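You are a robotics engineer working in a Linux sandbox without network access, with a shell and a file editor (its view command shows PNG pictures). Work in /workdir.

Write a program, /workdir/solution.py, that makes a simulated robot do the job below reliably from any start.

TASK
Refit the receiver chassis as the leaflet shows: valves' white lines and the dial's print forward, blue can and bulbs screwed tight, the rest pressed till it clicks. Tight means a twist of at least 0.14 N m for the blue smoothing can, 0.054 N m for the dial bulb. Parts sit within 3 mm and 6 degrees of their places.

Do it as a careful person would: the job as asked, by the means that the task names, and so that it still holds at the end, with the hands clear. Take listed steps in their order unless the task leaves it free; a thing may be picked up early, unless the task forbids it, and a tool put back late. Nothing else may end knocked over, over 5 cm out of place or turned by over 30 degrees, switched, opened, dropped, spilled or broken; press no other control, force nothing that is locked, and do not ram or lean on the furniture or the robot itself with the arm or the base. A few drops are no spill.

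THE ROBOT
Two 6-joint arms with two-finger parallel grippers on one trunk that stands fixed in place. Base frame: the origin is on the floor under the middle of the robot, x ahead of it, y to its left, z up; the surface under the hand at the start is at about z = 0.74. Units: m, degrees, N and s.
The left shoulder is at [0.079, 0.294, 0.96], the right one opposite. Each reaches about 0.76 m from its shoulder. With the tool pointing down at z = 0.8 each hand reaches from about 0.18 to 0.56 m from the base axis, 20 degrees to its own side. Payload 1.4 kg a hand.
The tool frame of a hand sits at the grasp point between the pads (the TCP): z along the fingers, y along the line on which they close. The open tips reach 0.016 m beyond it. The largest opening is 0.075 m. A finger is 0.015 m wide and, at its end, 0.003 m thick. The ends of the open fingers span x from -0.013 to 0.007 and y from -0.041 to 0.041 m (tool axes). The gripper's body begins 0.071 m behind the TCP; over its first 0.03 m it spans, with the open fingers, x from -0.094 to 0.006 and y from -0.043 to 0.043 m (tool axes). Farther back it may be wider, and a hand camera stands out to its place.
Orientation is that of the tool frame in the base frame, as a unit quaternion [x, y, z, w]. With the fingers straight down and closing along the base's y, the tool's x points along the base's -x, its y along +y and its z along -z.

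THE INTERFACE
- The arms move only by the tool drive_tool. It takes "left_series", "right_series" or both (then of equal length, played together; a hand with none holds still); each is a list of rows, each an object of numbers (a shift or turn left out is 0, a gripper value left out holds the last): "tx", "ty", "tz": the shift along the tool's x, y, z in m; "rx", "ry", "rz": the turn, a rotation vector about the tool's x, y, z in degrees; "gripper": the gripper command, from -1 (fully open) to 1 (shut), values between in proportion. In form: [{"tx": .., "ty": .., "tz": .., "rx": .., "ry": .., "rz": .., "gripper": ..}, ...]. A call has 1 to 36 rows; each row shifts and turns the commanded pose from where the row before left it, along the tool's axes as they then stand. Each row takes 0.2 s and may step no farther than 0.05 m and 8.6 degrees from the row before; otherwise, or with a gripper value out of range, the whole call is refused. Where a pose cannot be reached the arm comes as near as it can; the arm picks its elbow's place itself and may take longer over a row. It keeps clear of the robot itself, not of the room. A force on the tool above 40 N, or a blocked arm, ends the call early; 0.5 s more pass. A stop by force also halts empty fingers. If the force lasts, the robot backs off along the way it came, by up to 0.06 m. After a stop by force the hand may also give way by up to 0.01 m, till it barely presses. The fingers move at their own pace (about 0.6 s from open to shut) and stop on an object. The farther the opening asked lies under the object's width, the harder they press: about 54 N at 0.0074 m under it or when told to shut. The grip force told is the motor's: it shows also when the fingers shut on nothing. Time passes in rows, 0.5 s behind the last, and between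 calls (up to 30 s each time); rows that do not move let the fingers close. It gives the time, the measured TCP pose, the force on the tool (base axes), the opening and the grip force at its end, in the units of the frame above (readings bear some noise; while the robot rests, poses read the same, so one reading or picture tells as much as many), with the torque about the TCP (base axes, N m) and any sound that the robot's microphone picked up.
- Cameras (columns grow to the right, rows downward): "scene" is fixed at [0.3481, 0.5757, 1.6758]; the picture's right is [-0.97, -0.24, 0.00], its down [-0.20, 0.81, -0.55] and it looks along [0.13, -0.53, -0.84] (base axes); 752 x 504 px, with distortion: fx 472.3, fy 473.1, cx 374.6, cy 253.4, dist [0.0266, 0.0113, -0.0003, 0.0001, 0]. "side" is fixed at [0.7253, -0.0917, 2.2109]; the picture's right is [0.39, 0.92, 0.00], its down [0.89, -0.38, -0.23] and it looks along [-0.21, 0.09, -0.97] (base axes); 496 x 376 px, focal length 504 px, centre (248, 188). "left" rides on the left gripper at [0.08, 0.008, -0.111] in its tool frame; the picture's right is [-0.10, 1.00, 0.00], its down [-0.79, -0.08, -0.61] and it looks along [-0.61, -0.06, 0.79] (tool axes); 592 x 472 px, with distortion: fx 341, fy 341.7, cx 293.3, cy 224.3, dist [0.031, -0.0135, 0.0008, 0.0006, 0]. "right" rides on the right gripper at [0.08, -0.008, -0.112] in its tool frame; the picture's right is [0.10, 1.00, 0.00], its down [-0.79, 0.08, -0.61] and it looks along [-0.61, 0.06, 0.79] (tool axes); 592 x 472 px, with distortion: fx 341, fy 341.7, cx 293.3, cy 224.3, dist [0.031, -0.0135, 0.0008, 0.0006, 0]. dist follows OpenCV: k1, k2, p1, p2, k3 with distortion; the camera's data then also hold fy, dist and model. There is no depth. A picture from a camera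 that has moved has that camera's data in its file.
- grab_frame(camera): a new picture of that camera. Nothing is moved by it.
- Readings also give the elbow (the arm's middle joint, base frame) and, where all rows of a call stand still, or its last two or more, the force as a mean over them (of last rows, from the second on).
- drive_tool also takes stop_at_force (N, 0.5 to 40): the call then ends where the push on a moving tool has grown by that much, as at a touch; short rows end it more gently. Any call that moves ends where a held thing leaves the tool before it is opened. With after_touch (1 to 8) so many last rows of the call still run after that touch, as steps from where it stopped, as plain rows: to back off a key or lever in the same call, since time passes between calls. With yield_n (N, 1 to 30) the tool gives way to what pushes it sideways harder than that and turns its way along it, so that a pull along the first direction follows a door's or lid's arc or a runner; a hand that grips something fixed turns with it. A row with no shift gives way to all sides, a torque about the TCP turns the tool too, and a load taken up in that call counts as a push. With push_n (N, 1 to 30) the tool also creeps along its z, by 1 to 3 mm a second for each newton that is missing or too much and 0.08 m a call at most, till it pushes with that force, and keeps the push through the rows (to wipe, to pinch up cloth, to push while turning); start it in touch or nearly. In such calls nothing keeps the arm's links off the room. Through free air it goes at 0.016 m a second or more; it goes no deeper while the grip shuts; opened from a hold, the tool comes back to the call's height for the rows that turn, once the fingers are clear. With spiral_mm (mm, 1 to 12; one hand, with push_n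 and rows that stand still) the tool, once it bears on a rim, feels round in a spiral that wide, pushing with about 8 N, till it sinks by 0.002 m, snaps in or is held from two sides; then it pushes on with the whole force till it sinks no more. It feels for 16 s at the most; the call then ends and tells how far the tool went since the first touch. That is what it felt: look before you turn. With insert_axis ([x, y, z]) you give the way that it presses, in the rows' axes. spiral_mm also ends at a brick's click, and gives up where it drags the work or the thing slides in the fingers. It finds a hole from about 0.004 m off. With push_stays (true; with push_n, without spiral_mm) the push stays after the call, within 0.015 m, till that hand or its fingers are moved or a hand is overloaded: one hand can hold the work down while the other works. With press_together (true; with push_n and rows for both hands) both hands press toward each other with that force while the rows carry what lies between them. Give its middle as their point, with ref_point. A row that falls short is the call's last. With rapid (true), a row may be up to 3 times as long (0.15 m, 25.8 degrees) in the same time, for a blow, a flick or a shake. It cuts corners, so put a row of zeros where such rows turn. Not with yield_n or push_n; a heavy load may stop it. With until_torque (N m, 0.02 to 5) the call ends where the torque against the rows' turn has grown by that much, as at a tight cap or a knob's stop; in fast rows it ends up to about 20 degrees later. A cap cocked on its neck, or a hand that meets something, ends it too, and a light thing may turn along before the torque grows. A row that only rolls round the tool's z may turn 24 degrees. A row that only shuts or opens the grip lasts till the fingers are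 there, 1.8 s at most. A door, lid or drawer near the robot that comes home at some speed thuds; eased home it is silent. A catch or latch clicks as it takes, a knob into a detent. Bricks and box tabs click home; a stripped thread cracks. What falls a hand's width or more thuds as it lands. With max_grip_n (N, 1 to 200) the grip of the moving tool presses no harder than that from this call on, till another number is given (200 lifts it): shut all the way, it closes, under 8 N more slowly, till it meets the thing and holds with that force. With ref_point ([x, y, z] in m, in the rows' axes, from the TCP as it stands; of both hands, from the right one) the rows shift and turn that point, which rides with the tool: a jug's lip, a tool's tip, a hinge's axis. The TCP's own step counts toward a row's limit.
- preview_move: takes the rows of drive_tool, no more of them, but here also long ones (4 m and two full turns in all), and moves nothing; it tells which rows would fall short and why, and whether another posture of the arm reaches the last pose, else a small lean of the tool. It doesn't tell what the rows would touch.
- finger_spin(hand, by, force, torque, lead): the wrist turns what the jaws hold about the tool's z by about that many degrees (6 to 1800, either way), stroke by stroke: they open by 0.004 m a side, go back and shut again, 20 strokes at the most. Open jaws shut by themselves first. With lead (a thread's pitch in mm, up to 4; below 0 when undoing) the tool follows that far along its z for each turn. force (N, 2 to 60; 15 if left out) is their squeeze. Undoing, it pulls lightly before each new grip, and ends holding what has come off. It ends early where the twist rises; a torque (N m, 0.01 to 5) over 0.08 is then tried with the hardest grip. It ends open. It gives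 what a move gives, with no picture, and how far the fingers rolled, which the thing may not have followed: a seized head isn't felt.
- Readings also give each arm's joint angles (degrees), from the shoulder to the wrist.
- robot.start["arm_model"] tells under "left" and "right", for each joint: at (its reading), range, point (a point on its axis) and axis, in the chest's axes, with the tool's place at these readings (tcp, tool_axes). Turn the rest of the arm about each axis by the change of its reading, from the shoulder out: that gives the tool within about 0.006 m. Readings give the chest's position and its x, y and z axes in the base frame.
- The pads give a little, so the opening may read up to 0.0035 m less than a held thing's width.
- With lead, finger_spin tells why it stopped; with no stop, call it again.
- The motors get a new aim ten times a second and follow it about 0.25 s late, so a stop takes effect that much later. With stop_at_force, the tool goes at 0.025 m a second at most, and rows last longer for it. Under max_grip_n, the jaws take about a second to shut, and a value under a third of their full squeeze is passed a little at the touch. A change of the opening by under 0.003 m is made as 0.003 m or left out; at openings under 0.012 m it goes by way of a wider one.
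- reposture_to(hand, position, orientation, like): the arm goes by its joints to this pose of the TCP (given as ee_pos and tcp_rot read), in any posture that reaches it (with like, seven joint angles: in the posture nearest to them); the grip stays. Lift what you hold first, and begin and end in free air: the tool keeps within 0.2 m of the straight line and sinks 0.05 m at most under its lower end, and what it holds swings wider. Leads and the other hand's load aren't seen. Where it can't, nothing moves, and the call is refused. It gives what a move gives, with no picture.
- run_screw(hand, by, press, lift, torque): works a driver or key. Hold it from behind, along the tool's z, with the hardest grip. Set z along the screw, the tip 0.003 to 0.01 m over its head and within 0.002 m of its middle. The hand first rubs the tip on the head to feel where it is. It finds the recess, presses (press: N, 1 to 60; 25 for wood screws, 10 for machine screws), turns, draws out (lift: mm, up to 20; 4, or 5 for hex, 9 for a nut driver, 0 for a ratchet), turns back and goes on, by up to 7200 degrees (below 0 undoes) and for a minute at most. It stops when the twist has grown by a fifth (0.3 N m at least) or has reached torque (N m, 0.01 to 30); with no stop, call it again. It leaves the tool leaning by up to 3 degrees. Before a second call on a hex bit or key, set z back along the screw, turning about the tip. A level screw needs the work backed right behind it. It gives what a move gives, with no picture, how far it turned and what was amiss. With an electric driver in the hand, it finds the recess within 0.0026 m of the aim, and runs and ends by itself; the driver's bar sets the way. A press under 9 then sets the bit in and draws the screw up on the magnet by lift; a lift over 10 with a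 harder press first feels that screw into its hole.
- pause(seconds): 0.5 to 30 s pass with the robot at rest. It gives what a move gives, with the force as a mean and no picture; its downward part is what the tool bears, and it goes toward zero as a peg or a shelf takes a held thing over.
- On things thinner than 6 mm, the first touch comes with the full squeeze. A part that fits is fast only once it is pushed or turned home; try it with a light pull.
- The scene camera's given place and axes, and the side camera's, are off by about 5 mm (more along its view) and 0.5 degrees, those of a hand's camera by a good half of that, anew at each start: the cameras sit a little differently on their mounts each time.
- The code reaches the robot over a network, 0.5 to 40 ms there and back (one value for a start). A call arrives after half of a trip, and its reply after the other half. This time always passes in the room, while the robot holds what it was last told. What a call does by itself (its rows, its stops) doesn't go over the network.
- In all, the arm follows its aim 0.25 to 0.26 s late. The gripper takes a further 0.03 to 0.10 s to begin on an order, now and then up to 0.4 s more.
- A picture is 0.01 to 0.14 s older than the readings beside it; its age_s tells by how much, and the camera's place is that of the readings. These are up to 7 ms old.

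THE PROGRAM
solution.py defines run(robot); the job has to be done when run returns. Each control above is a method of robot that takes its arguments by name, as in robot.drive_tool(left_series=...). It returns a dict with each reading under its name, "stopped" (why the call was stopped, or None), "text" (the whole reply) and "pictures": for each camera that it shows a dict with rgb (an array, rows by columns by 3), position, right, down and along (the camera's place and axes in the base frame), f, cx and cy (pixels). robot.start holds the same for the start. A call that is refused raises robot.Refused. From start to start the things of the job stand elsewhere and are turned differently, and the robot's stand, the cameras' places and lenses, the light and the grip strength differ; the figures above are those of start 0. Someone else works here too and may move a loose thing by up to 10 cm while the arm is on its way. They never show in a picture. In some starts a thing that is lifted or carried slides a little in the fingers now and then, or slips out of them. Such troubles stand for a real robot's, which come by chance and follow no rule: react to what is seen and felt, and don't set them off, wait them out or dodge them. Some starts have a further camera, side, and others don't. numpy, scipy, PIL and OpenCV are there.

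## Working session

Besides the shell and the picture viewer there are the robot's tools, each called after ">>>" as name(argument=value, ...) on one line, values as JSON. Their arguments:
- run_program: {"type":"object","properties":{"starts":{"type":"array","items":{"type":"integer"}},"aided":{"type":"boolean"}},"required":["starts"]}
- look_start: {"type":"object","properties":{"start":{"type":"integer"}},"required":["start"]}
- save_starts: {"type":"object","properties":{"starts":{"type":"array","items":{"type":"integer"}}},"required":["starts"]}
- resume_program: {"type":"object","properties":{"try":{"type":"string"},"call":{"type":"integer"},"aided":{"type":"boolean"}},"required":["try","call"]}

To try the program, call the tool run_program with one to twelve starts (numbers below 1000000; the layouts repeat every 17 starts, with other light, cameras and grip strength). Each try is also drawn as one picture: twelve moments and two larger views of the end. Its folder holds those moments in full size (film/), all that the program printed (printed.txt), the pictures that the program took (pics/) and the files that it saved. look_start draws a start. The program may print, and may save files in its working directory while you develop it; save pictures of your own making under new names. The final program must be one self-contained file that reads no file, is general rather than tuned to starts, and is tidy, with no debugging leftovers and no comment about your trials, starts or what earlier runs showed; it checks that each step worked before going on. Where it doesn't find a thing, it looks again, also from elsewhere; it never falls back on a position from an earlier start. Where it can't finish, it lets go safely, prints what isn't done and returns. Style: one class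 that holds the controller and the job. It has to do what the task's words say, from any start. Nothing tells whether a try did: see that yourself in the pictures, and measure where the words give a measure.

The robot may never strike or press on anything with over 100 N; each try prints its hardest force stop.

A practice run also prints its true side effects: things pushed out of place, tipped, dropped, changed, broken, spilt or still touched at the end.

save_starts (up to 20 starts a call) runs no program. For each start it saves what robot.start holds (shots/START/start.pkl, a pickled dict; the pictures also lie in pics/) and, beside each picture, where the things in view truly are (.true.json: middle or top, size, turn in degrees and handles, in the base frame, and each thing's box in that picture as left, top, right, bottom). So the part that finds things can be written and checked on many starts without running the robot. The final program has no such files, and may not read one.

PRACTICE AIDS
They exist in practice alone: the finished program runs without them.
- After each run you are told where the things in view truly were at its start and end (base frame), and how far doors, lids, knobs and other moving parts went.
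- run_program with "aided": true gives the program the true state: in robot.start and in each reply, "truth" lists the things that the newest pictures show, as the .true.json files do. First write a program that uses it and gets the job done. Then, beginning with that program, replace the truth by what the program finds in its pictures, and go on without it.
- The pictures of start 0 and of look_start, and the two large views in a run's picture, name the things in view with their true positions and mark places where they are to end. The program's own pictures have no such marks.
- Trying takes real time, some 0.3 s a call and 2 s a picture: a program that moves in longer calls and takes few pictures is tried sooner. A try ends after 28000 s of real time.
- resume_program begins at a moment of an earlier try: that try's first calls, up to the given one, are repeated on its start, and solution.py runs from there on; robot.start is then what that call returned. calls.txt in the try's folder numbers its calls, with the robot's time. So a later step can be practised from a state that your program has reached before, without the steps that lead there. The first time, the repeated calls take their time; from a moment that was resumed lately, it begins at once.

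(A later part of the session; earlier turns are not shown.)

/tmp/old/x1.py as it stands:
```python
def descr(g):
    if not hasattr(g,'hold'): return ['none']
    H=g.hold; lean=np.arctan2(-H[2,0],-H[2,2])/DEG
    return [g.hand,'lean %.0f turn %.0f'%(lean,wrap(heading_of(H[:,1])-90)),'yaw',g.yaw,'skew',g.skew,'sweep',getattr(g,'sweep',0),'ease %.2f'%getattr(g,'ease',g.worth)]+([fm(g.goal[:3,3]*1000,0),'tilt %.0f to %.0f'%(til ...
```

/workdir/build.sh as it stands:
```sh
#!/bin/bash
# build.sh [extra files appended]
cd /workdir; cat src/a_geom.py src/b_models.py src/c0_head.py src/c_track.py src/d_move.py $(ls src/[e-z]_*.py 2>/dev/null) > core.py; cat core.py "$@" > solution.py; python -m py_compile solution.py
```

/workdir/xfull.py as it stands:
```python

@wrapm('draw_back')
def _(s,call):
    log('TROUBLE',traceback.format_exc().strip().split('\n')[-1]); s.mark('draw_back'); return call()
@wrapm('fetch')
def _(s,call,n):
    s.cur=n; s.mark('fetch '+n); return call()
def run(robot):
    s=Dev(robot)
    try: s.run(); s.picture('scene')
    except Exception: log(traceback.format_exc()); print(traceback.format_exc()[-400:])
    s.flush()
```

```bash
cd /workdir; cat src/b_models.py src/c0_head.py src/c_track.py
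```

```text
# ---------------------------------------------------------------- what the things look like
# Sizes in mm. Every thing has its origin under its middle, x to its back, y to the left.

STEEL, BROWN, IVORY, ZINC = (150, 148, 138), (50, 26, 18), (215, 208, 188), (95, 88, 78)
BRASS, BLACK, MAT, WOOD = (165, 118, 25), (32, 31, 29), (65, 95, 68), (175, 132, 88)
COPPER, BLUE, GREEN, CREAM = (170, 70, 25), (35, 58, 135), (35, 95, 55), (225, 200, 150)
TIN, RED, GOLD, GREY = (175, 172, 160), (185, 28, 22), (170, 128, 32), (118, 116, 114)
GRIPPER, BACKDROP = (45, 43, 40), (175, 155, 125)

TABLE_Z = 0.74
DECK, BACK_ROW, MIDDLE_ROW, FRONT_ROW = 42, 58.7, -9.3, -71.3


def white_line(top):
    return [block(IVORY, (-15.5, -15.3), (-1.55, 1.55), (25.8, top)),
            block(IVORY, (-13.2, -13), (-1.55, 1.55), (11, 17.8))]


def valve(colour, height):
    return [lathe(BROWN, [(0, 0), (12.9, 0), (12.9, 17.8, colour), (14.9, 25.8), (15.25, height / 2 + 6),
                          (13.7, height - 19.7), (10.1, height - 10.8), (3.2, height - 6.2, BRASS),
                          (3.2, height - 0.4), (0, height - 0.4)])] + white_line(height - 31)


GLASS_VALVE = [lathe(BROWN, [(0, 0), (12.9, 0), (12.9, 17.8), (0, 17.8)]),
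               lathe((110, 105, 92), [(12.9, 17.8), (14.9, 25.8), (15.25, 52), (14.4, 77), (0, 77)], trust=0),
               lathe((75, 68, 60), [(14.4, 77), (12.3, 84), (7, 90), (0, 92)], trust=0.5, shiny=True)] + white_line(67)
SCREEN = [lathe(TIN, [(20.1, 0), (20.1, 62), (17.4, 62, (70, 68, 62)), (17.4, 0)], shiny=True)]
COIL_CAN = [lathe(BROWN, [(0, 0), (7.7, 0), (9.7, 2), (9.7, 9, COPPER), (16.7, 9.2), (16.7, 63), (15, 66),
                          (3, 66, BLACK), (0, 66)])]
BLUE_CAN = [lathe(ZINC, [(0, 0), (6.5, 0), (8.5, 2), (8.5, 9.5, BLUE), (15.8, 9.7), (15.8, 67),
                         (13, 70, STEEL), (0, 70)])]
DRUM = [lathe(BRASS, [(0, 0), (5.5, 0), (6, 0.5), (6, 11.7, CREAM), (25, 11.7), (25, 16.8, BLACK), (25, 18.8, CREAM),
                      (25, 23.8), (5.8, 23.8, BRASS), (0, 23.8)])]
PLUG = [lathe(BRASS, [(0, 0), (5, 0), (7, 2), (7, 8.3, GREEN), (10.8, 8.3), (10.8, 24), (9.8, 25), (0, 25)])]
BULB = [lathe(BRASS, [(0, 0), (1.5, 0), (4.6, 3.2), (4.6, 14), (0, 14)]),
        lathe((195, 190, 175), [(5.1, 14), (7.7, 19), (7.3, 26.7), (4.5, 31), (0, 31)], shiny=True)]
DIAL = [block((24, 26, 20), (-2, 2), (-74.8, 74.8), (0, 56)), block(RED, (-2.4, -2.2), (-2, 2), (2, 54)),
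        *(block(GOLD, (-2.2, -2), (y - 0.9, y + 0.9), (2.4, 53.6), trust=0.5) for y in (-70.3, 70.3)),
        *(block(GOLD, (-2.2, -2), (-69.4, 69.4), (z - 0.9, z + 0.9), trust=0.3) for z in (3.3, 52.7))]
STAND = [block(WOOD, (-19.8, 19.8), (-50, 50), (0, 17.7))]
LEAFLET = [hull((205, 190, 165),
                [(x, y, z) for y in (-212, 212) for x, z in ((0, 2), (3, 0), (146, 262), (149, 260))], 0.3)]
SIDE_WALL = [block(WOOD, (-700, 420), (-900, -472), (0, 700), trust=0)]
BARE_TOP = [block(BACKDROP, (-400, 400), (490, 1000), (-30, 0), trust=0)]
CABINET = [block(BROWN, (-300, 400), (725, 1000), (0, 100), trust=0)]
BENCH = [block(MAT, (-400, 400), (-480, 480), (-1, 0), trust=0.15)] + SIDE_WALL + BARE_TOP + CABINET
PEDESTAL = [block(GRIPPER, (-70, 168), (-433, 433), (-300, -110), trust=0)]  # the robot's own, from its chest


def part(shape, hand, seat, rest, rim, width, grip, pad=4, over=0, keyed=False, clicks=True, twist=0.0,
         turns=np.arange(-180, 180, 7.5), skews=(0,), backs=(0,)):
    opening, leans, endwise = max(width + 14, 28) * MM, range(0, 75, 5), False
    return Data(**locals())


# The leaflet's steps, in their order. seat: where the part's foot ends on the chassis; rest and
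# rim: the heights at which it stands loosely and at which it enters; width and grip: across the
# jaws, and the height to hold it at; pad: how far beyond the TCP it is held; over: how far it
# slides down a valve before it enters; twist: the torque that counts as tight.
PARTS = {
    "gold valve": part(valve(GOLD, 82), "left", (BACK_ROW, -2, 42.3), 50.5, 54, 30.5, 44, keyed=True),
    "red valve": part(valve(RED, 82), "left", (BACK_ROW, 128, 42.3), 50.5, 54, 30.5, 44, keyed=True),
    "first screen": part(SCREEN, "left", (BACK_ROW, 128, 42), 44, 54, 40, 46, over=72),
    "second screen": part(SCREEN, "left", (BACK_ROW, -2, 42), 44, 54, 40, 46, over=72),
    "first coil can": part(COIL_CAN, "right", (BACK_ROW, 63, 42.5), 44, 52, 33.5, 52),
    "second coil can": part(COIL_CAN, "right", (BACK_ROW, -67.1, 42.5), 44, 52, 33.5, 52),
    "black valve": part(valve(BLACK, 86), "left", (MIDDLE_ROW, -66, 42.3), 50.5, 54, 30.5, 46, keyed=True),
    "glass valve": part(GLASS_VALVE, "left", (MIDDLE_ROW, -2, 42.3), 50.5, 54, 30.5, 50, keyed=True),
    "grey valve": part(valve(GREY, 74), "left", (MIDDLE_ROW, 62, 42.3), 50.5, 54, 30.5, 40, keyed=True),
    "blue can": part(BLUE_CAN, "right", (MIDDLE_ROW, -130, 42.7), 48, 53, 31.6, 56, twist=0.14),
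    "tuning drum": part(DRUM, "left", (MIDDLE_ROW, 128, 71), 72, 82, 50, 20, pad=9),
    "voltage plug": part(PLUG, "right", (FRONT_ROW, -142, 42), 44, 51, 21.4, 20, pad=12),
    "first bulb": part(BULB, "right", (FRONT_ROW, 102, 56), 59.5, 66.5, 15, 23, pad=10, twist=0.054),
    "second bulb": part(BULB, "right", (FRONT_ROW, -102, 56), 59.5, 66.5, 15, 23, pad=10, twist=0.054),
    "dial glass": part(DIAL, "right", (-73.3, 0, 42), 42, 66, 4, 49, keyed=True, clicks=False, turns=(-90, 90),
                       skews=range(-20, 21, 4), backs=(0, 35)),
}

# The racks, and the places (mm) of the holes that are cut in them for the parts.
RACKS = {
    "valve tray": {"gold valve": (-64, -33), "red valve": (0, -33), "black valve": (64, -33),
                   "tuning drum": (-64, 33), "grey valve": (0, 33), "glass valve": (64, 33)},
    "can tray": {"second bulb": (-64, -33), "blue can": (0, -33), "second coil can": (64, -33),
                 "first bulb": (-64, 33), "voltage plug": (0, 33), "first coil can": (64, 33)},
    "dial stand": {"dial glass": (0, 0)},
}
HOLE_FLOOR = 6
SCREW_GRIP = 42  # N: the pads slip before a thread can strip
SLIDE, SWIVEL = (2, 0.3, 7, 0.5, 1, 0.5), (3, 0.3, 7, 1, 7, 1)  # mm and degrees: how a part may shift between the pads
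SCREENS = ["first screen", "second screen"]
HANDY_SPOTS = ((0.32, 0.05), (0.3, 0.13), (0.32, -0.05))  # where both arms reach the mat with ease
FARTHEST = 0.72  # from a shoulder: no hand gets to what lies beyond
NOWHERE = level((0, 0, -500))


def tray_shape(rack):
    shape = [block(WOOD, (-92, 92), (-60, 60), (0, 15))]
    for name, hole in RACKS[rack].items():
        radius = PARTS[name].shape[0].rz[2, 0] / MM + 1
        shape.append(lathe((110, 78, 45), [(radius, 15.1), (0, 15.1)], hole + (0,), trust=0.7))
    return shape


def chassis_shape():
    def ring(colour, name, outer, inner, top, floor=()):
        profile = [(outer, DECK), (outer, top), (inner + 1.3, top), (inner, top - 1.3), (inner, DECK + 0.2), *floor]
        return lathe(colour, profile, PARTS[name].seat[:2] + (0,))

    tuner = (MIDDLE_ROW, 128, 0)
    shape = [block(STEEL, (-94, 94), (-161.5, 161.5), (4.2, DECK), trust=0.5),
             block((125, 112, 95), (-22, 22), (-22, 22), (69.3, 70.8), tuner),
             block((80, 75, 65), (-22, 22), (-22, 22), (DECK, 43.5), tuner, trust=0.3),
             lathe((70, 65, 60), [(17, DECK), (17, 69.3)], tuner, trust=0),
             lathe(BRASS, [(2.9, 70.8), (2.9, 81.1), (1.9, 82.1), (0, 82.1)], tuner),
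             block(BLACK, (33.9, 87.4), (-157.9, -104.3), (47.9, 73.7)),
             block(BLACK, (38, 83.4), (-154, -108.3), (73.7, 88), trust=0),
             ring(ZINC, "blue can", 14.9, 8.2, 52.9), ring(BROWN, "voltage plug", 12.8, 7.7, 51)]
    shape += [ring(BROWN, name, 16.9, 13.5, 53.8, [(0, DECK + 0.2)]) for name in PARTS if "valve" in name]
    shape += [ring(IVORY, name, 17, 9.8, 51.7) for name in PARTS if "coil" in name]
    for side in (1, -1):
        shape.append(lathe(BROWN, [(6.7, DECK), (6.7, 55.8, BRASS), (7.5, 55.8), (7.5, 66.6),
                                   (4.7, 66.6, BROWN), (4.7, 55.8), (0, 55.8)], (FRONT_ROW, side * 102, 0)))
        shape += [block(BLACK, (face * 2.8, face * 5.4), (side * 62.1, side * 79.5), (DECK, 65.9), (-73.3, 0, 0))
                  for face in (1, -1)]
    return shape


def finger_shape(side):
    tip = [(3.7, 0.2, 15.7), (-7.1, 0.2, 17.2), (3.7, 2.6, 15.7), (-7.1, 2.6, 17.2)]
    knuckle = [(3.7, 0.2, -11), (3.7, 7.4, -11), (-19.3, 0.2, 4.2), (-19.3, 4.2, 4.2)]
    root = [(3.7, 24.3, -51.6), (-54.9, 0.2, -51.6), (-54.9, 20, -51.6), (3.7, 0.2, -51.6)]
    return [hull(GRIPPER, np.array(tip + knuckle) * [1, side, 1]),
            hull(GRIPPER, np.array(knuckle + root) * [1, side, 1]),
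            block(GRIPPER, (-70, 4), (0, side * 25), (-70, -50), trust=0)]


CHASSIS = chassis_shape()
PALM = [block(GRIPPER, (-94, 7), (-50, 50), (-110, -59), trust=0)]
LIMB = [block(GRIPPER, (-60, 60), (-60, 60), (-60, 60), trust=0)]
FINGERS = {side: finger_shape(side) for side in (1, -1)}


def fixture(shape, hands, xs, ys, yaws=(0, -22, 22)):
    return Data(shape=shape, hands=hands, places=[level((x, y, TABLE_Z), yaw) for yaw in yaws for y in ys for x in xs])


# What stands on the bench, which hands look at it, and the middles of the fields in which it is sought.
FIXTURES = {
    "chassis": fixture(CHASSIS, HANDS, (0.57, 0.39, 0.75), (0, -0.18, 0.18)),
    "leaflet": fixture(LEAFLET, (), (0.75,), (0, -0.18, 0.18)),
    "valve tray": fixture(tray_shape("valve tray"), ("left",), (0.52, 0.34, 0.7), (0.2, 0.38)),
    "first screen": fixture(SCREEN, ("left",), (0.52, 0.34, 0.7), (0.38, 0.2, 0.02), (0,)),
    "second screen": fixture(SCREEN, ("left",), (0.52, 0.34, 0.7), (0.38, 0.2, 0.02), (0,)),
    "can tray": fixture(tray_shape("can tray"), ("right",), (0.52, 0.34, 0.7), (-0.2, -0.38)),
    "dial stand": fixture(STAND, ("right",), (0.52, 0.34, 0.7), (-0.38, -0.2), range(-135, -20, 22)),
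}
FIELD = (35, 35, 0, 0, 0, 4)  # mm and degrees: the spread of one such field
POSTURES = [(0, 0), (180, 0), *itertools.product((40, 70, 90, 110), range(0, 360, 20))]  # tilt and yaw after a fall


# ---------------------------------------------------------------- room and stray things

def outline_points(shape, every):
    return np.vstack([solid.edges[::every, :3] for solid in shape])


FINGER_POINTS = np.vstack([outline_points(FINGERS[1][:1], 5), outline_points(FINGERS[1][1:], 10)])
BODY_POINTS = np.vstack([
    outline_points(PALM + [block(GRIPPER, (-78, -10), (-34, 34), (-200, -110))], 14),
    outline_points([block(GRIPPER, (-10, 85), (-10, 10), (-127, -117))], 9),
    carry(frame(rot((0, -38 * DEG, 0)), np.array([88, 0, -121]) * MM),
          outline_points([block(GRIPPER, (-13, 13), (-21, 21), (-13, 13))], 5))])


def hand_points(gap):
    """Points on the hand and its camera, for keeping clear of things."""
    finger = FINGER_POINTS + [0, gap / 2, 0]
    return np.vstack([finger, finger * [1, -1, 1], BODY_POINTS])


def distance_to(solid, points):
    if solid.planes is not None:
        beyond = points @ solid.planes[:, :3].T + solid.planes[:, 3]
    else:
        ends = np.vstack([solid.rz, solid.rz + solid.run])
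        x, y, z = (points - solid.at).T
        beyond = np.c_[np.hypot(x, y) - ends[:, 0].max(), z - ends[:, 1].max(), ends[:, 1].min() - z]
    return length(np.maximum(beyond, 0)) + np.minimum(beyond.max(1), 0)


def clearance(obstacles, points, enough=0.05):
    """The least distance from the points to the obstacles (shape, inverse pose)."""
    for shape, back in obstacles:
        local = carry(back, points)
        for solid in shape:
            near = local[length(local - solid.centre) < solid.reach + max(enough, 0)]
            if len(near):
                enough = min(enough, distance_to(solid, near).min())
    return enough


def hold_on(spec, lean, turn, back=0):
    """The tool's pose against a part that it holds, so many mm short of its middle."""
    jaws = rot((spec.endwise * np.pi / 2, 0, 0)) @ leaning(0, lean)
    pads = level(UP * spec.grip * MM, turn) @ frame(jaws, (-back * MM, 0, 0))
    return pads @ level(np.array([4, 0, -spec.pad]) * MM)


def ways_to_hold(spec, pose):
    """The usual way for a part that stands. For one that lies: across it, snugly so, end to end, or askew."""
    if tilt_of(pose) < 25:
        return [spec]
    half = middle_of(spec.shape)[2] / MM
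    ways = [{"grip": spec.grip * share} for share in (1, 0.65, 0.3)]
    ways += [{**way, "opening": (spec.width + 5) * MM, "pad": 14} for way in ways]
    if spec.keyed:  # a valve is slimmer at its ends
        ways += [{"grip": grip, "opening": opening, "pad": 14}
                 for grip, opening in ((2 * half - 25, 0.035), (6, 0.031), (12, 0.031))]
    if half < 35.5:
        ways.append({"grip": half, "endwise": True, "leans": (90, -90), "opening": min(2 * half + 14, 75) * MM})
    ways += [{"grip": half * share, "skews": (-15, 15, -30, 30), "opening": min(spec.opening + 0.016, 0.075)}
             for share in (1.5, 0.6)]
    lying = {**vars(spec), "pad": max(spec.pad + 2, 11), "skews": (0,), "leans": sorted(range(-150, 155, 10), key=abs)}
    return [Data(**{**lying, **way}) for way in ways]


def swivelled(pose, spec, degrees):
    """A part's pose when skew jaws have turned it about the spot that they shut on."""
    spot = carry(pose, UP * spec.grip * MM)
    return level(spot, degrees) @ shifted(pose, -spot)


def middle_of(shape):
    return UP * outline_points(shape, 4)[:, 2].max() / 2


def upended(shape, pose):
    """A thing's pose with its ends changed over."""
    return pose @ frame(rot((0, np.pi, 0)), 2 * middle_of(shape))


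def tipped(shape, middle, tilt, yaw):
    """The pose of a thing with its middle at a point and its top tilted toward the heading yaw."""
    return level(middle, yaw) @ frame(rot((0, tilt * DEG, 0))) @ level(-middle_of(shape))


def resting(shape, spot, tilt, yaw):
    """The pose of a tilted thing that rests on a spot."""
    pose = tipped(shape, spot, tilt, yaw)
    return shifted(pose, UP * (spot[2] - carry(pose, outline_points(shape, 4))[:, 2].min()))


def likeliest(views, shape, poses, shifts):
    """Each pose at the shift that suits the studied views best, the best first. Things mostly stand or lie level."""
    found = []
    for pose in poses:
        worth = np.mean([likeness(view, shape, pose, shifts) for view in views], 0)
        worth -= 20 * np.maximum(TABLE_Z - 0.002 - carry(pose, outline_points(shape, 4))[:, 2].min() - shifts[:, 2], 0)
        usual = np.interp(tilt_of(pose), (0, 15, 65, 83, 93, 105, 150, 180), (1, 0, 0, 1, 1, 0, 0, -1))
        pose = shifted(pose, shifts[worth.argmax()])
        found.append(Data(worth=worth.max() + 0.06 * usual, pose=pose, middle=carry(pose, middle_of(shape))))
    return sorted(found, key=lambda guess: -guess.worth)


def pinned_down(views, shape, middle):
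    """How a thing lies that several studied views show near a point."""
    for shifts in (lattice((35, 35, 49), 7), lattice((9, 9, 9), 3)):
        guesses = likeliest(views, shape, [tipped(shape, middle, *posture) for posture in POSTURES], shifts)
        middle = guesses[0].middle
    guesses = guesses[:12] + likeliest(views, shape, [tipped(shape, middle, 0, 0)], lattice((12, 12, 12), 2))
    for angle, step in ((8, 2), (5, 1.5), (3, 1)):
        nods = [frame(rot(axis * angle * DEG / MM), middle_of(shape)) @ level(-middle_of(shape))
                for axis in lattice((1, 1, 0), 1)]
        guesses = [likeliest(views, shape, guess.pose @ nods, lattice([step] * 3, step))[0] for guess in guesses]
    return max(guesses, key=lambda guess: guess.worth)


class Trouble(Exception):
    """A step did not work out."""


class Halted(Trouble):
    """An arm did not get to where it was sent."""


class ChassisRefit:
    """Sees the bench, drives both arms and fits the parts in the leaflet's order."""

    def __init__(self, robot):
        self.robot = robot
        self.nodes, self.arms, self.cov = {}, {}, np.zeros((0, 0))
        self.done, self.threaded, self.missed, self.astray, self.hunted = set(), set(), set(), set(), set()
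        self.sounds, self.entered, self.grasp = "", None, None
        self.unread = {name for name in PARTS if "valve" in name}
        self.seats = {name: spec.seat for name, spec in PARTS.items()}
        start = robot.start
        chest = frame(np.array(start["chest axes"]).T, start["chest position"])
        self.add("bench", None, level((0.6, 0, TABLE_Z)), BENCH, (10, 10, 0, 0, 0, 0.5))
        self.add("pedestal", None, chest, PEDESTAL)
        self.fixed = [camera for camera in ("scene", "side") if camera in start["pictures"]]
        for camera in self.fixed:
            view = make_view(start["pictures"][camera], camera)
            self.add(view.camera, None, view.pose, spread=(4, 4, 7, 0.4, 0.4, 0.4))
        for hand in HANDS:
            arm = self.arms[hand] = make_arm(start["arm_model"][hand], chest)
            arm.slot, arm.errors = self.new_slot(len(ARM_SPREAD)), ARM_ERRORS.copy()
            self.cov[arm.slot, arm.slot] = np.diag(ARM_SPREAD ** 2)
            arm.aim = arm.read = reading(start, hand)
            arm.mount = inv(arm.read) @ make_view(start["pictures"][hand], hand).pose
            arm.holds, arm.droop, arm.doubt = None, np.zeros(6), 1.0
            self.add(hand + " flange", hand, np.eye(4), spread=(1.2, 1.2, 1.2, 0.2, 0.2, 0.2))
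            self.add(hand + " hand", hand + " flange", np.eye(4), PALM, PLAY)
            self.add(hand + " camera", hand + " hand", arm.mount, spread=(2.5, 2.5, 3, 0.3, 0.3, 0.3))
        for name, spec in FIXTURES.items():
            self.add(name, None, NOWHERE, spec.shape)
            for child, hole in RACKS.get(name, {}).items():
                self.add(child, name, level(np.r_[hole, HOLE_FLOOR] * MM), self.shape_of(child),
                         (0.6, 0.6, 0, 0.5, 0.5, 0))
        self.take(start)

    # ------------------------------------------------------------ belief
    # Things, hands and cameras form a tree of frames. One Kalman filter holds
    # the error of every frame against its parent and the arms' joint errors.

    def add(self, name, parent, local, shape=(), spread=(0,) * 6):
        """Enter a frame, or enter it anew, with a spread in mm and degrees."""
        if name in self.nodes:
            slot = self.nodes[name].slot
            self.cov[slot] = self.cov[:, slot] = 0
        else:
            slot = self.new_slot(6)
        self.nodes[name] = Data(parent=parent, local=local, shape=shape, slot=slot)
        self.loosen(name, spread)

    def new_slot(self, size):
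        self.cov = np.pad(self.cov, (0, size))
        return slice(len(self.cov) - size, len(self.cov))

    def loosen(self, name, spread, axes=np.eye(4)):
        """Doubt a frame by so many mm and degrees more, along and about the given axes."""
        slot, root = self.nodes[name].slot, adjoint(axes) * spread * np.repeat([MM, DEG], 3)
        self.cov[slot, slot] += root @ root.T

    def pose(self, name, change=None):
        """Where a frame is in the room, optionally under a change of the belief."""
        if name is None:
            return np.eye(4)
        if name in HANDS:
            arm = self.arms[name]
            return self.true_tool(name, arm.read, arm.joints, 0 if change is None else change[arm.slot])
        node = self.nodes[name]
        pose = self.pose(node.parent, change) @ node.local
        return pose if change is None else pose @ nudge(change[node.slot])

    def twist(self, name, change):
        """How a frame moves in the room for each entry of the belief."""
        out = np.zeros((6, len(self.cov)))
        if name in HANDS:
            arm = self.arms[name]
            _, axes, points = chain(arm, arm.joints)
            by_joints = np.hstack([np.cross(points, axes), axes]).T @ joint_terms(arm, arm.joints)
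            out[:, arm.slot] = np.hstack([by_joints, adjoint(level(arm.points[0]))])
        elif name is not None:
            out = self.twist(self.nodes[name].parent, change)
            out[:, self.nodes[name].slot] = adjoint(self.pose(name, change))
        return out

    def true_tool(self, hand, read, joints, change=0):
        """Where the tool truly is when the motors read this pose."""
        arm = self.arms[hand]
        errors, foot = arm.errors + change, level(arm.points[0])
        bent = chain(arm, joints + joint_terms(arm, joints) @ errors[:10] / DEG)[0]
        return foot @ nudge(errors[10:]) @ inv(foot) @ bent @ inv(chain(arm, joints)[0]) @ read

    def adopt(self, fit):
        for node in self.nodes.values():
            node.local = node.local @ nudge(fit.change[node.slot])
        for arm in self.arms.values():
            arm.errors = arm.errors + fit.change[arm.slot]
        self.cov = (fit.cov + fit.cov.T) / 2

    # ------------------------------------------------------------ fitting shapes to pictures

    def scene_for(self, view, change=None):
        camera = inv(self.pose(view.camera, change))
        return {name: (node.shape, camera @ self.pose(name, change))
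                for name, node in self.nodes.items() if len(node.shape)}

    def edges_of(self, view, names, change=None, spacing=4):
        scene = self.scene_for(view, change)
        found = {name: expected_edges(view, scene, name, spacing) for name in names}
        found = {name: edges for name, edges in found.items() if edges}
        if sum(len(edges.points) for edges in found.values()) < 10:
            return None
        keys = vars(next(iter(found.values())))
        edges = Data(**{key: np.concatenate([vars(e)[key] for e in found.values()]) for key in keys})
        edges.thing = np.repeat(np.arange(len(found)), [len(e.points) for e in found.values()])
        edges.names = list(found)
        return edges

    def placed(self, view, edges, change):
        """The edge points in the camera, and how they move there with the belief."""
        camera, shake = inv(self.pose(view.camera, change)), self.twist(view.camera, change)
        points = np.zeros_like(edges.points)
        moves = np.zeros(points.shape + (len(self.cov),))
        for k, name in enumerate(edges.names):
            own, twist = edges.thing == k, self.twist(name, change) - shake
            room = carry(self.pose(name, change), edges.points[own])
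            lever = np.cross(np.eye(3)[:, None], room).transpose(1, 2, 0)
            points[own], moves[own] = carry(camera, room), camera[:3, :3] @ (twist[:3] + lever @ twist[3:])
        return points, moves

    def guesses(self, view, edges, count):
        """Try a grid over what the belief leaves open; the best separate changes."""
        points, moves = self.placed(view, edges, None)
        values, vectors = np.linalg.eigh(self.cov)
        root = vectors * np.sqrt(np.maximum(values, 0))
        flow = (lens_slope(view, points) @ moves @ root).reshape(-1, len(root))
        power, modes = np.linalg.eigh(flow.T @ flow / len(points))
        size, modes = np.sqrt(np.maximum(power[::-1][:4], 1e-9)), root @ modes[:, ::-1][:, :4]
        step = 2.0
        while np.prod(2 * (3.2 * size // step) + 1) > 40000:
            step *= 1.1
        axes = [np.arange(-(3.2 * s // step), 3.2 * s // step + 1) * step for s in size]
        grid = np.stack(np.meshgrid(*axes), -1).reshape(-1, 4)
        grid = grid[length(grid / size) < 4]
        pick = np.unique(np.linspace(0, len(points) - 1, 160).astype(int))
        few = Data(normals=edges.normals[pick].astype(np.float32), step=edges.step[pick].astype(np.float32))
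        soft = softened(view, step / 2.5) if step > 2.5 else view
        shifts = (moves[pick] @ modes / size).transpose(0, 2, 1)
        score = []
        for part in np.array_split(grid, len(grid) // 2000 + 1):
            pixels = project(view, (points[pick, None] + part @ shifts).astype(np.float32))
            score.append(edges.weight[pick] @ edge_response(soft, few, pixels, strict=True)[1])
        score = np.concatenate(score) / edges.weight[pick].sum() - 0.003 * length(grid / size) ** 2
        best, floor = [], score.max() - 0.4 * abs(score.max())
        while len(best) < count and score.max() >= floor:
            top = grid[score.argmax()]
            best.append(modes @ (top / size))
            score[length(grid - top) < 2.6 * step] = -9
        return best

    def refine(self, view, edges, change, reaches):
        """Pull the edges onto the picture's, weighing that against the belief."""
        for reach in reaches:
            points, moves = self.placed(view, edges, change)
            offset, sure = match_edges(view, edges, project(view, points), reach)
            rows = (edges.normals[:, None] @ lens_slope(view, points) @ moves)[:, 0]
            wanted, left = offset + rows @ change, offset
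            for scale in (0.6 * reach, 0.4 * reach, 0.25 * reach):
                weight = sure * edges.weight / (1 + (left / scale) ** 2) ** 2
                weight = weight / (0.5 + weight.sum() / 120)
                known = rows.T * weight
                cov = np.linalg.solve(np.eye(len(self.cov)) + self.cov @ known @ rows, self.cov)
                change = cov @ known @ wanted
                left = wanted - rows @ change
        agree = sure * np.exp(-0.5 * left ** 2) * edges.weight
        counts = np.bincount(edges.thing, edges.weight)
        return Data(change=change, cov=cov, score=agree.sum() / counts.sum(), count=counts.sum(),
                    each=dict(zip(edges.names, np.bincount(edges.thing, agree) / counts)),
                    counts=dict(zip(edges.names, counts)))

    def fit(self, view, names, tries=4, spacing=4):
        """The best fit of the named things to the picture; None if out of sight."""
        edges = self.edges_of(view, names, spacing=spacing)
        if edges is None:
            return None
        fits = [self.refine(view, edges, guess, (5, 3, 3)) for guess in self.guesses(view, edges, tries)]
        best = max(fits, key=lambda fit: fit.score)
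        edges = self.edges_of(view, names, best.change, spacing * 0.75)
        return self.refine(view, edges, best.change, (4, 3, 2.5)) if edges else None
```

```bash
cd /workdir; cat src/d_move.py src/e_look.py src/g_plan.py
```

```text
    # ------------------------------------------------------------ moving

    def take(self, reply, hands=HANDS):
        """Take in new readings. The farther a hand has moved, the less is known of its play."""
        self.reply, self.sounds = reply, self.sounds + str(reply.get("heard", ""))
        for hand in hands:
            arm = self.arms[hand]
            moved = as_six(inv(arm.read) @ reading(reply, hand))
            arm.read, arm.gap = reading(reply, hand), reply[hand + "_finger_gap"]
            arm.joints = np.array(reply[hand + "_joint angles"])[arm.real]
            kept = np.exp(-length(moved[:3]) / 0.04 - length(moved[3:]) / 0.3)
            arm.droop, arm.doubt = arm.droop * kept ** 0.15, 1 - (1 - arm.doubt) * kept ** 0.3
            node = self.nodes[hand + " hand"]
            node.local = nudge(kept * as_six(node.local))
            self.cov[node.slot] *= kept
            self.cov[:, node.slot] *= kept
            self.loosen(hand + " hand", PLAY * np.sqrt(1.2 - kept ** 2))
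            for side, name in zip(FINGERS, fingers_of(hand)):
                self.add(name, hand + " hand", level((0, side * arm.gap / 2, 0)), FINGERS[side])

    def aim_for(self, hand, pose):
        """What to ask of the motors for the hand truly to be at this pose."""
        arm = self.arms[hand]
        wanted = pose @ inv(self.nodes[hand + " flange"].local @ self.nodes[hand + " hand"].local)
        aim = wanted @ inv(self.true_tool(hand, arm.read, arm.joints)) @ arm.read
        for _ in range(3):
            aim = wanted @ inv(self.true_tool(hand, aim, solve_arm(arm, aim)[0])) @ aim
        return aim @ nudge(arm.droop)

    def drive(self, hand, aims, gap=None, **options):
        """Send the arm through these motor poses, one row each; False if it is stopped on the way."""
        arm = self.arms[hand]
        for _ in range(2):
            aims = [bent(arm, aim) for aim in aims]
            aims = [aim for a, b in zip([arm.aim] + aims, aims) for aim in straight(a, b, 0.048, 8.4)]
        for first in range(0, len(aims), 36):
            rows, last = [], arm.aim
            for aim in aims[first:first + 36]:
                step = as_six(inv(last) @ aim) / np.repeat([1, DEG], 3)
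                rows.append(dict(zip(("tx", "ty", "tz", "rx", "ry", "rz"), step.tolist())))
                if gap is not None:
                    rows[-1]["gripper"] = float(np.clip(1 - 2 * gap / 0.075, -1, 1))
                last = aim
            self.take(self.robot.drive_tool(**{hand + "_series": rows}, **options), [hand])
            arm.aim = last
            if self.reply["stopped"] or "out of reach" in self.reply["text"]:
                self.hold_still(hand)
                break
        self.check_grip(hand)
        return arm.aim is aims[-1]

    def hold_still(self, hand):
        """After a call that was cut short, give the arms a known command again: where they are."""
        self.take(self.reply)
        for arm in self.arms.values():
            arm.aim = bent(arm, arm.read)
        arm, joints = self.arms[hand], np.zeros(7)
        joints[arm.real] = solve_arm(arm, arm.aim)[0]
        with suppress(self.robot.Refused):
            self.take(self.robot.reposture_to(hand=hand, position=arm.aim[:3, 3].tolist(), like=joints.tolist(),
                                              orientation=Rotation.from_matrix(arm.aim[:3, :3]).as_quat().tolist()))

    def move(self, hand, pose, gap=None, step=0.012):
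        """Bring the hand straight to a true pose in free air."""
        arm, aim = self.arms[hand], self.aim_for(hand, pose)
        foot = aim @ self.nodes[arm.holds].local if arm.holds else aim
        self.settle(hand, straight(arm.aim, eased(arm, aim, foot[:3, 3], 1.2), step, 3), gap)

    def settle(self, hand, aims, gap=None, before=()):
        """Go through these motor poses to rest in free air, and learn how far the arm droops there."""
        arm = self.arms[hand]
        if not self.drive(hand, [*before, *shaken(arm, aims)], gap):
            raise Halted(f"the {hand} arm was stopped on its way")
        if apart(arm.read, arm.aim)[0] < 14:
            arm.droop = arm.droop + arm.doubt * (as_six(inv(arm.read) @ arm.aim) - arm.droop)
            arm.doubt = 0.5

    def set_gap(self, hand, gap, force=200):
        return self.drive(hand, [self.arms[hand].aim], gap, max_grip_n=force)

    def obstacles(self, but=()):
        return [(node.shape, inv(self.pose(name))) for name, node in self.nodes.items()
                if len(node.shape) and name not in but and not (node.parent or "").startswith(HANDS)]

    def elbow_room(self, hand, pose, obstacles):
        """The gap from the forearm and wrist to the obstacles, or from the hand's camera to the upper arm."""
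        arm, forearm = self.arms[hand], limb(self.arms[hand], pose)[:12]
        return min(clearance(obstacles, forearm, 0.1) - 0.045,
                   length(np.linspace(arm.points[1], forearm[0], 12) - (pose @ arm.mount)[:3, 3]).min() - 0.07)

    def carried_points(self, hand, gap):
        points, held = hand_points(gap), self.arms[hand].holds
        if held:
            points = np.vstack([points, carry(self.nodes[held].local, outline_points(PARTS[held].shape, 6))])
        return points

    def travel(self, hand, pose, gap=None):
        """Go to a true pose through free air, by the lowest way that keeps clear of all things."""
        arm = self.arms[hand]
        obstacles = self.obstacles()
        points = self.carried_points(hand, max(arm.gap, gap or 0))
        goal = self.aim_for(hand, pose)
        goal = raised(arm, goal, goal[2, 3])

        def room(aim):
            tool = self.true_tool(hand, aim, solve_arm(arm, aim)[0])
            return clearance(obstacles, carry(tool, points), self.elbow_room(hand, tool, obstacles))

        best = None
        for rise in (None, 0.0, 0.02, 0.04, 0.07, 0.1, 0.13, 0.16):
            ends = [arm.aim, goal]
            if rise is not None:
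                ends = [raised(arm, end, max(arm.aim[2, 3], goal[2, 3]) + rise) for end in ends]
            legs = [(straight, arm.aim, ends[0]), (partial(swung, arm), *ends), (straight, ends[1], goal)]
            way = [arm.aim] + [aim for make, a, b in legs for aim in make(a, b, 0.012, 5)]
            free = np.array([room(aim) for aim in way])
            walked = np.cumsum([0] + [length(b[:3, 3] - a[:3, 3]) for a, b in zip(way, way[1:])])
            wanted = np.minimum(np.minimum(free[0] + 0.2 * walked, free[-1] + 0.2 * (walked[-1] - walked)), 0.022)
            spare = (free - wanted).min()
            if best is None or spare > best[0]:
                best = spare, legs
            if spare > -0.003:
                break
        aims = []
        for (make, a, b), step in zip(best[1], (0.02, 0.035, 0.02)):
            if length(as_six(inv(a) @ b)) > 1e-4:
                aims += make(a, b, step) + [b]
        self.settle(hand, [goal], gap, aims[:-1])

    def park(self, hand):
        rest = frame(leaning(0, 15), (0.26, 0.31 if hand == "left" else -0.31, 0.98))
        if apart(self.pose(hand + " hand"), rest)[0] > 40:
            self.travel(hand, rest)

    # ------------------------------------------------------------ looking

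    def picture(self, camera):
        reply = self.robot.grab_frame(camera=camera)
        self.sounds += str(reply.get("heard", ""))
        return make_view(reply["pictures"][camera], camera)

    def standing(self):
        """The things that are on the bench, not in a hand."""
        return [name for name, node in self.nodes.items()
                if len(node.shape) and not (node.parent or "").startswith(HANDS)]

    def update(self, view, names, least=0.3, **options):
        """Fit the things to the picture and believe the result if it is good."""
        fit = self.fit(view, names, **options)
        if fit is None or fit.score < least:
            return None
        self.adopt(fit)
        return fit

    def trial(self, view, names, doubted, spread, axes=np.eye(4)):
        """The fit that results if one frame is doubted more; the belief stays as it is."""
        kept = self.cov.copy()
        self.loosen(doubted, spread, axes)
        fit, self.cov = self.fit(view, names), kept
        return fit

    def follow(self, view, name):
        """Find a held part again: as it sat in the fingers, or shifted if that fits clearly better."""
        self.loosen(name, (0.2, 0, 0.2, 0, 0.7, 0), self.pivot(name))
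        fit = self.fit(view, [name])
        for spread, gain in ((SLIDE, 0.08), (SWIVEL, 0.18)):
            if fit and name != self.entered:
                moved = self.trial(view, [name], name, spread, self.pivot(name))
                if moved and moved.score > max(fit.score + gain, 0.35):
                    fit = moved
        if fit and fit.score > 0.25:
            self.adopt(fit)
            view.seen[name] = fit.score

    def pivot(self, name):
        """A frame in a held part at the spot between the pads: y along the jaws, z up the part."""
        hand = inv(self.nodes[name].local)
        return level(carry(hand, (-4 * MM, 0, self.grasp.spec.pad * MM)), heading_of(hand[:, 1]) - 90)

    def look(self, hand, patient=True):
        """Take a picture with a hand's camera and bring the belief up to it."""
        view = self.picture(hand)
        self.update(view, fingers_of(hand), 0.45)
        things = [name for name in self.standing() if name not in ("bench", "leaflet")]
        fit = self.fit(view, things)
        if fit and fit.score < 0.45:
            fit = self.trial(view, things, hand + " hand", 3 * PLAY)
        view.seen = {name: 0 for name in things if fit and fit.counts.get(name, 0) > 12}
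        view.missing = set()
        if fit and fit.score > 0.35:
            self.adopt(fit)
            view.seen = {name: fit.each[name] for name in view.seen}
            for name in things:
                if fit.counts.get(name, 0) > 40 and view.seen[name] < 0.35 and self.nodes[name].parent is None:
                    self.catch_up(view, name)
        elif fit and patient:  # the arm may still be swinging
            self.take(self.robot.pause(seconds=2.5), [hand])
            return self.look(hand, False)
        for arm in self.arms.values():
            if arm.holds:
                self.follow(view, arm.holds)
        return view

    def catch_up(self, view, name):
        """Follow a thing that has been pushed a little, or note that it is gone."""
        fit = self.trial(view, self.group(name), name, (7, 7, 0, 0, 0, 3))
        if fit and fit.score > max(view.seen[name] + 0.15, 0.45):
            self.adopt(fit)
            view.seen.update(fit.each)
        elif view.seen[name] < 0.2:
            view.missing.add(name)

    def face(self, hand, point, swing=0, slant=25):
        """Look at a point with a hand's camera, from swing degrees aside of the arm's
        own way there, with the hand leaning by about slant degrees."""
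        arm, other = self.arms[hand], other_than(hand)
        heading = heading_of(point - arm.points[0])
        obstacles, points = self.obstacles(), self.carried_points(hand, 0.075)
        avoid = carry(self.pose(other + " hand"), self.carried_points(other, self.arms[other].gap))[::4]
        other_limb, best = limb(self.arms[other], self.arms[other].read), None
        for share, lean, far in itertools.product((1, 0.5, 0), range(slant - 20, 60, 10), np.arange(0.26, 0.5, 0.04)):
            sight = carry(arm.mount, far * unit(np.array([0, -0.3, 1])))
            pose = frame(leaning(heading + swing * share, lean), point) @ level(-sight)
            own = carry(pose, points)
            worth = min(1, solve_arm(arm, pose)[1] / 10, (own[:, 2].min() - TABLE_Z - 0.1) / 0.03,
                        clearance(obstacles, own, self.elbow_room(hand, pose, obstacles)) / 0.035,
                        (cdist(own[::4], avoid).min() - 0.06) / 0.06,
                        (cdist(limb(arm, pose), other_limb).min() - 0.12) / 0.06)
            worth -= abs(lean - slant) / 200 + far - 0.6 * share
            if best is None or worth > best[0]:
                best = worth, pose
        with suppress(Halted):
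            self.travel(hand, best[1], None if arm.holds else 0.075)
        return self.look(hand)

    # ------------------------------------------------------------ choosing a grasp

    def seat(self, name, yaw=0.0, height=None):
        """Where a part belongs, or that place at another height over the chassis' foot (mm)."""
        x, y, z = self.seats[name]
        return self.pose("chassis") @ level(np.array([x, y, z if height is None else height]) * MM, yaw)

    def nearer_hand(self, pose):
        return min(HANDS, key=lambda hand: length(pose[:3, 3] - self.arms[hand].points[0]))

    def ease(self, hand, pose, rise, points, obstacles, at_tips=0.006):
        """How well the hand can work from this pose up: 1 with reach and room to spare, below 0 not."""
        arm = self.arms[hand]
        aside = abs(wrap(heading_of(pose[:, 1]) - 90 - heading_of(pose[:3, 3] - arm.points[0])))
        if solve_arm(arm, pose)[1] < -10:
            return -2.0
        aim = self.aim_for(hand, pose) @ inv(nudge(arm.droop))
        reach = min(solve_arm(arm, shifted(aim, UP * up))[1] for up in (0, rise)) / 10
        if reach < -0.5:
            return reach
        tips = length(points * [1, 0, 1]) < 0.025
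        room = min(clearance(obstacles, carry(pose, points[tips]), at_tips) / at_tips,
                   clearance(obstacles, carry(pose, points[~tips]), 0.011) / 0.011,
                   self.elbow_room(hand, pose, obstacles) / 0.01)
        return min(reach, room) + 0.1 * min(max(reach, room), 1) - 0.1 - aside / 900

    def plan(self, name, spec, hand, goal, keyed, rise):
        """The most upright hold of this kind on a part that suits both where it is and where it goes."""
        source, turns, points = self.pose(name), np.array(spec.turns), hand_points(spec.opening)
        ease = partial(self.ease, hand, points=points, obstacles=self.obstacles(but=[name]),
                       at_tips=0.0025 if tilt_of(source) > 25 else 0.006)
        best, takeable = Data(worth=-np.inf, ease=-np.inf), -np.inf
        for lean, skew, back in itertools.product(spec.leans, spec.skews, spec.backs):
            cost = abs(lean) / 150 + abs(skew) / 70 + back / 200
            if best.worth > 1 - cost:
                continue
            holds = np.array([hold_on(spec, lean, turn, back) for turn in turns])
            tools = swivelled(source, spec, skew) @ holds
            taking = np.array([ease(tool, 0.04) for tool in tools])
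            if skew and tilt_of(source) > 25:
                for k in np.flatnonzero(taking > -0.5):
                    taking[k] -= 2 * (clearance([(spec.shape, inv(source))], carry(tools[k], points)) < 0.002)
            takeable = max(takeable, taking.max())
            if taking.max() - cost < best.worth:
                continue
            putting = np.array([ease(goal @ hold, rise) for hold in holds])
            hidden = np.maximum(np.abs(turns) - 45, 0) / 150 * ("valve" in name)  # its line should face the camera
            take, put = taking.argmax(), putting.argmax()
            if keyed:
                take = put = (np.minimum(taking, putting) - hidden).argmax()
            least = min(taking[take], putting[put])
            if least - cost - keyed * hidden[take] > best.worth:
                best = Data(worth=least - cost - keyed * hidden[take], ease=least, hand=hand, hold=holds[take],
                            yaw=turns[put] - turns[take], skew=skew, spec=spec, stopover=None)
        best.takeable = takeable
        return best

    def plan_fitting(self, name):
        """The best hold that takes a part straight to its place."""
        spec = ways_to_hold(PARTS[name], self.pose(name))[0]
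        plan = partial(self.plan, name, spec, goal=self.seat(name), keyed=spec.keyed,
                       rise=(spec.rim + spec.over - spec.seat[2] + 10) * MM)
        own = plan(spec.hand)
        return own if own.ease > 0.1 else max(own, plan(other_than(spec.hand)), key=lambda grasp: grasp.ease)

    def plan_changing(self, name):
        """A hold that brings an awkward part to a free spot on the mat near the robot: standing, with
        its line the right way if that can be done, or else lying so that it can be taken well next."""
        spec, pose = PARTS[name], self.pose(name)
        shoulder, obstacles = self.arms[spec.hand].points[0], self.obstacles(but=[name, "bench"])
        spots = [np.array([x, y * np.sign(shoulder[1]), TABLE_Z]) for x, y in HANDY_SPOTS]
        spots.sort(key=lambda spot: -clearance(obstacles, spot[None], 0.07))
        outward, lying = heading_of(spots[0] - shoulder), tilt_of(pose) > 25
        keyed = spec.keyed and not lying
        turn = 170 if name in self.unread else wrap(outward + 25 - yaw_of(pose))
        goals = [level(spot, yaw_of(pose) + turn * share)
                 for share in ((1, 0.6, 0.3) if keyed else (0,)) for spot in spots[:2] if spec.shape is not BULB]
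        if lying or not goals:
            for aside in (-65, 135, 0, 180) if spec.keyed else (0, 180, -65, 60):  # sideways, it is easy to stand up
                goal = resting(spec.shape, spots[0], 90, outward + aside * np.sign(shoulder[1]))
                if apart(goal, pose)[0] > 40 or goal[:3, 2] @ pose[:3, 2] < 0.9:
                    goals.append(goal)
        best, nearer = Data(ease=-np.inf), self.nearer_hand(pose)
        for way in ways_to_hold(spec, pose):
            takeable = {nearer: 1, other_than(nearer): 1}
            for goal, hand in itertools.product(goals, takeable):
                if best.ease < 0.3 and takeable[hand] > max(best.ease + 0.08, -0.2):
                    grasp = self.plan(name, way, hand, goal, keyed, 0.03)
                    takeable[hand] = grasp.takeable
                    if grasp.ease > best.ease + 0.08:
                        best, grasp.stopover = grasp, goal @ level((0, 0, 0), grasp.yaw)
        if best.ease < -0.2:
            raise Trouble(f"the {name} lies where the fingers cannot take it")
        return best

    def plan_turning(self, name):
        """The hold on a screwed part from which the nearer hand can turn it well and far clockwise."""
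        spec, place = PARTS[name], self.seat(name)
        hand = self.nearer_hand(place)
        ease = partial(self.ease, hand, points=hand_points(spec.opening), obstacles=self.obstacles(but=[name]))
        best = Data(worth=-np.inf)
        for lean in range(0, 55, 5):
            worth = [ease(place @ hold_on(spec, lean, turn), 0.01) for turn in spec.turns]
            for steps in range(4, 25):
                span = np.min([np.roll(worth, k) for k in range(steps + 1)], 0) - 2.5 / steps - lean / 150
                if span.max() > best.worth:
                    best = Data(worth=span.max(), hand=hand, hold=hold_on(spec, lean, spec.turns[span.argmax()]), yaw=0,
                                skew=0, spec=spec, sweep=7.5 * steps)
        return best
```

```bash
cd /workdir; ./build.sh dev.py x1.py xfull.py; ls runs | sed 's/_start.*//' | uniq -c | tail -22; for d in runs/04[0-9]* runs/05*; do [ -f $d/log.txt ] && echo -n "$d "; done; echo; df -h /workdir | tail -1
```

```text
      4 036
      6 037
      2 038
      2 039
      1 040
      1 041
      8 042
      6 043
      4 044
      4 045
     10 046
      8 047
      2 048
      2 049
      8 050
      8 051
      8 052
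      1 053
      1 054
      1 055
      1 056
     12 057

/dev/vda        252G   11G   71G  14% /
```

>>> run_program(starts=[227,230], aided=true)

```text
start 227: the program ran to its end; ended at 1206 s after 523 calls; force stops 0; side effects: none; picture: runs/058_start227/film.png
truly, at the start (base frame, m): receiver chassis middle [0.546, -0.01, 0.784], turned -94.0 degrees; black dial glass middle [0.509, -0.412, 0.774], turned -157.0 degrees; red valve middle [0.497, 0.224, 0.787], turned -68.0 degrees; gold valve middle [0.433, 0.227, 0.787], turned -128.0 degrees; grey valve middle [0.501, 0.29, 0.783], turned -83.0 degrees; glass valve middle [0.564, 0.287, 0.792], turned -108.0 degrees; black valve middle [0.561, 0.221, 0.789], turned -53.0 degrees; cream tuning drum middle [0.437, 0.293, 0.758], turned -93.0 degrees; copper coil can middle [0.601, -0.238, 0.779], turned -95.0 degrees; silver valve screen middle [0.474, 0.403, 0.771], turned -58.0 degrees; copper coil can middle [0.595, -0.304, 0.779], turned -95.0 degrees; silver valve screen middle [0.555, 0.36, 0.771], turned -81.0 degrees; blue smoothing can middle [0.531, -0.299, 0.781], turned -95.0 degrees; green voltage plug middle [0.537, -0.233, 0.758], turned -95.0 degrees; dial bulb middle [0.473, -0.228, 0.761], turned -95.0 degrees; dial bulb middle [0.468, -0.294, 0.761], turned -95.0 degrees
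truly, at the end (base frame, m): receiver chassis middle [0.546, -0.01, 0.784], turned -94.0 degrees; black dial glass middle [0.482, -0.005, 0.81], turned -94.0 degrees; red valve middle [0.623, 0.113, 0.823], turned -94.0 degrees; gold valve middle [0.614, -0.016, 0.823], turned -93.0 degrees; grey valve middle [0.551, 0.052, 0.819], turned -93.0 degrees; glass valve middle [0.546, -0.012, 0.828], turned -93.0 degrees; black valve middle [0.542, -0.076, 0.825], turned -94.0 degrees; cream tuning drum middle [0.555, 0.118, 0.823], turned -101.0 degrees; copper coil can middle [0.618, 0.049, 0.816], turned -93.0 degrees; silver valve screen middle [0.623, 0.113, 0.813], turned -92.0 degrees; copper coil can middle [0.61, -0.081, 0.816], turned -77.0 degrees; silver valve screen middle [0.614, -0.016, 0.813], turned -94.0 degrees; blue smoothing can middle [0.538, -0.14, 0.818], turned -90.0 degrees; green voltage plug middle [0.475, -0.147, 0.796], turned -102.0 degrees; dial bulb middle [0.491, 0.096, 0.812], turned -64.0 degrees; dial bulb middle [0.478, -0.108, 0.812], turned -72.0 degrees
The chassis is refitted.

start 230: the program ran to its end; ended at 1466 s after 628 calls; force stops 1, the hardest at 40 N; side effects: none; picture: runs/058_start230/film.png
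truly, at the start (base frame, m): receiver chassis middle [0.563, 0.0, 0.784], turned -89.0 degrees; black dial glass middle [0.569, -0.406, 0.774], turned -162.0 degrees; red valve middle [0.484, 0.235, 0.787], turned -70.0 degrees; gold valve middle [0.42, 0.241, 0.787], turned -130.0 degrees; grey valve middle [0.49, 0.3, 0.783], turned -85.0 degrees; glass valve middle [0.554, 0.294, 0.792], turned -110.0 degrees; black valve middle [0.547, 0.229, 0.789], turned -55.0 degrees; cream tuning drum middle [0.426, 0.306, 0.758], turned -95.0 degrees; copper coil can middle [0.616, -0.221, 0.779], turned -87.0 degrees; silver valve screen middle [0.429, 0.38, 0.771], turned -69.0 degrees; copper coil can middle [0.62, -0.287, 0.779], turned -87.0 degrees; silver valve screen middle [0.689, 0.247, 0.771], turned -87.0 degrees; blue smoothing can middle [0.556, -0.29, 0.781], turned -87.0 degrees; green voltage plug middle [0.552, -0.224, 0.758], turned -87.0 degrees; dial bulb middle [0.489, -0.227, 0.761], turned -87.0 degrees; dial bulb middle [0.492, -0.293, 0.761], turned -87.0 degrees
truly, at the end (base frame, m): receiver chassis middle [0.563, -0.001, 0.784], turned -89.0 degrees; black dial glass middle [0.499, -0.002, 0.81], turned -89.0 degrees; red valve middle [0.63, 0.128, 0.823], turned -90.0 degrees; gold valve middle [0.631, -0.001, 0.823], turned -89.0 degrees; grey valve middle [0.563, 0.061, 0.819], turned -89.0 degrees; glass valve middle [0.563, -0.003, 0.828], turned -89.0 degrees; black valve middle [0.564, -0.067, 0.825], turned -89.0 degrees; cream tuning drum middle [0.562, 0.127, 0.823], turned -105.0 degrees; copper coil can middle [0.631, 0.063, 0.816], turned -60.0 degrees; silver valve screen middle [0.63, 0.128, 0.813], turned -97.0 degrees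; copper coil can middle [0.632, -0.067, 0.816], turned -67.0 degrees; silver valve screen middle [0.631, -0.002, 0.813], turned -30.0 degrees; blue smoothing can middle [0.565, -0.13, 0.818], turned -74.0 degrees; green voltage plug middle [0.503, -0.143, 0.796], turned -82.0 degrees; dial bulb middle [0.5, 0.101, 0.812], turned -61.0 degrees; dial bulb middle [0.503, -0.103, 0.812], turned -67.0 degrees
At the second screen: the second screen is not in the fingers.
At the second screen: the second screen is not in the fingers.
The chassis is refitted.
```

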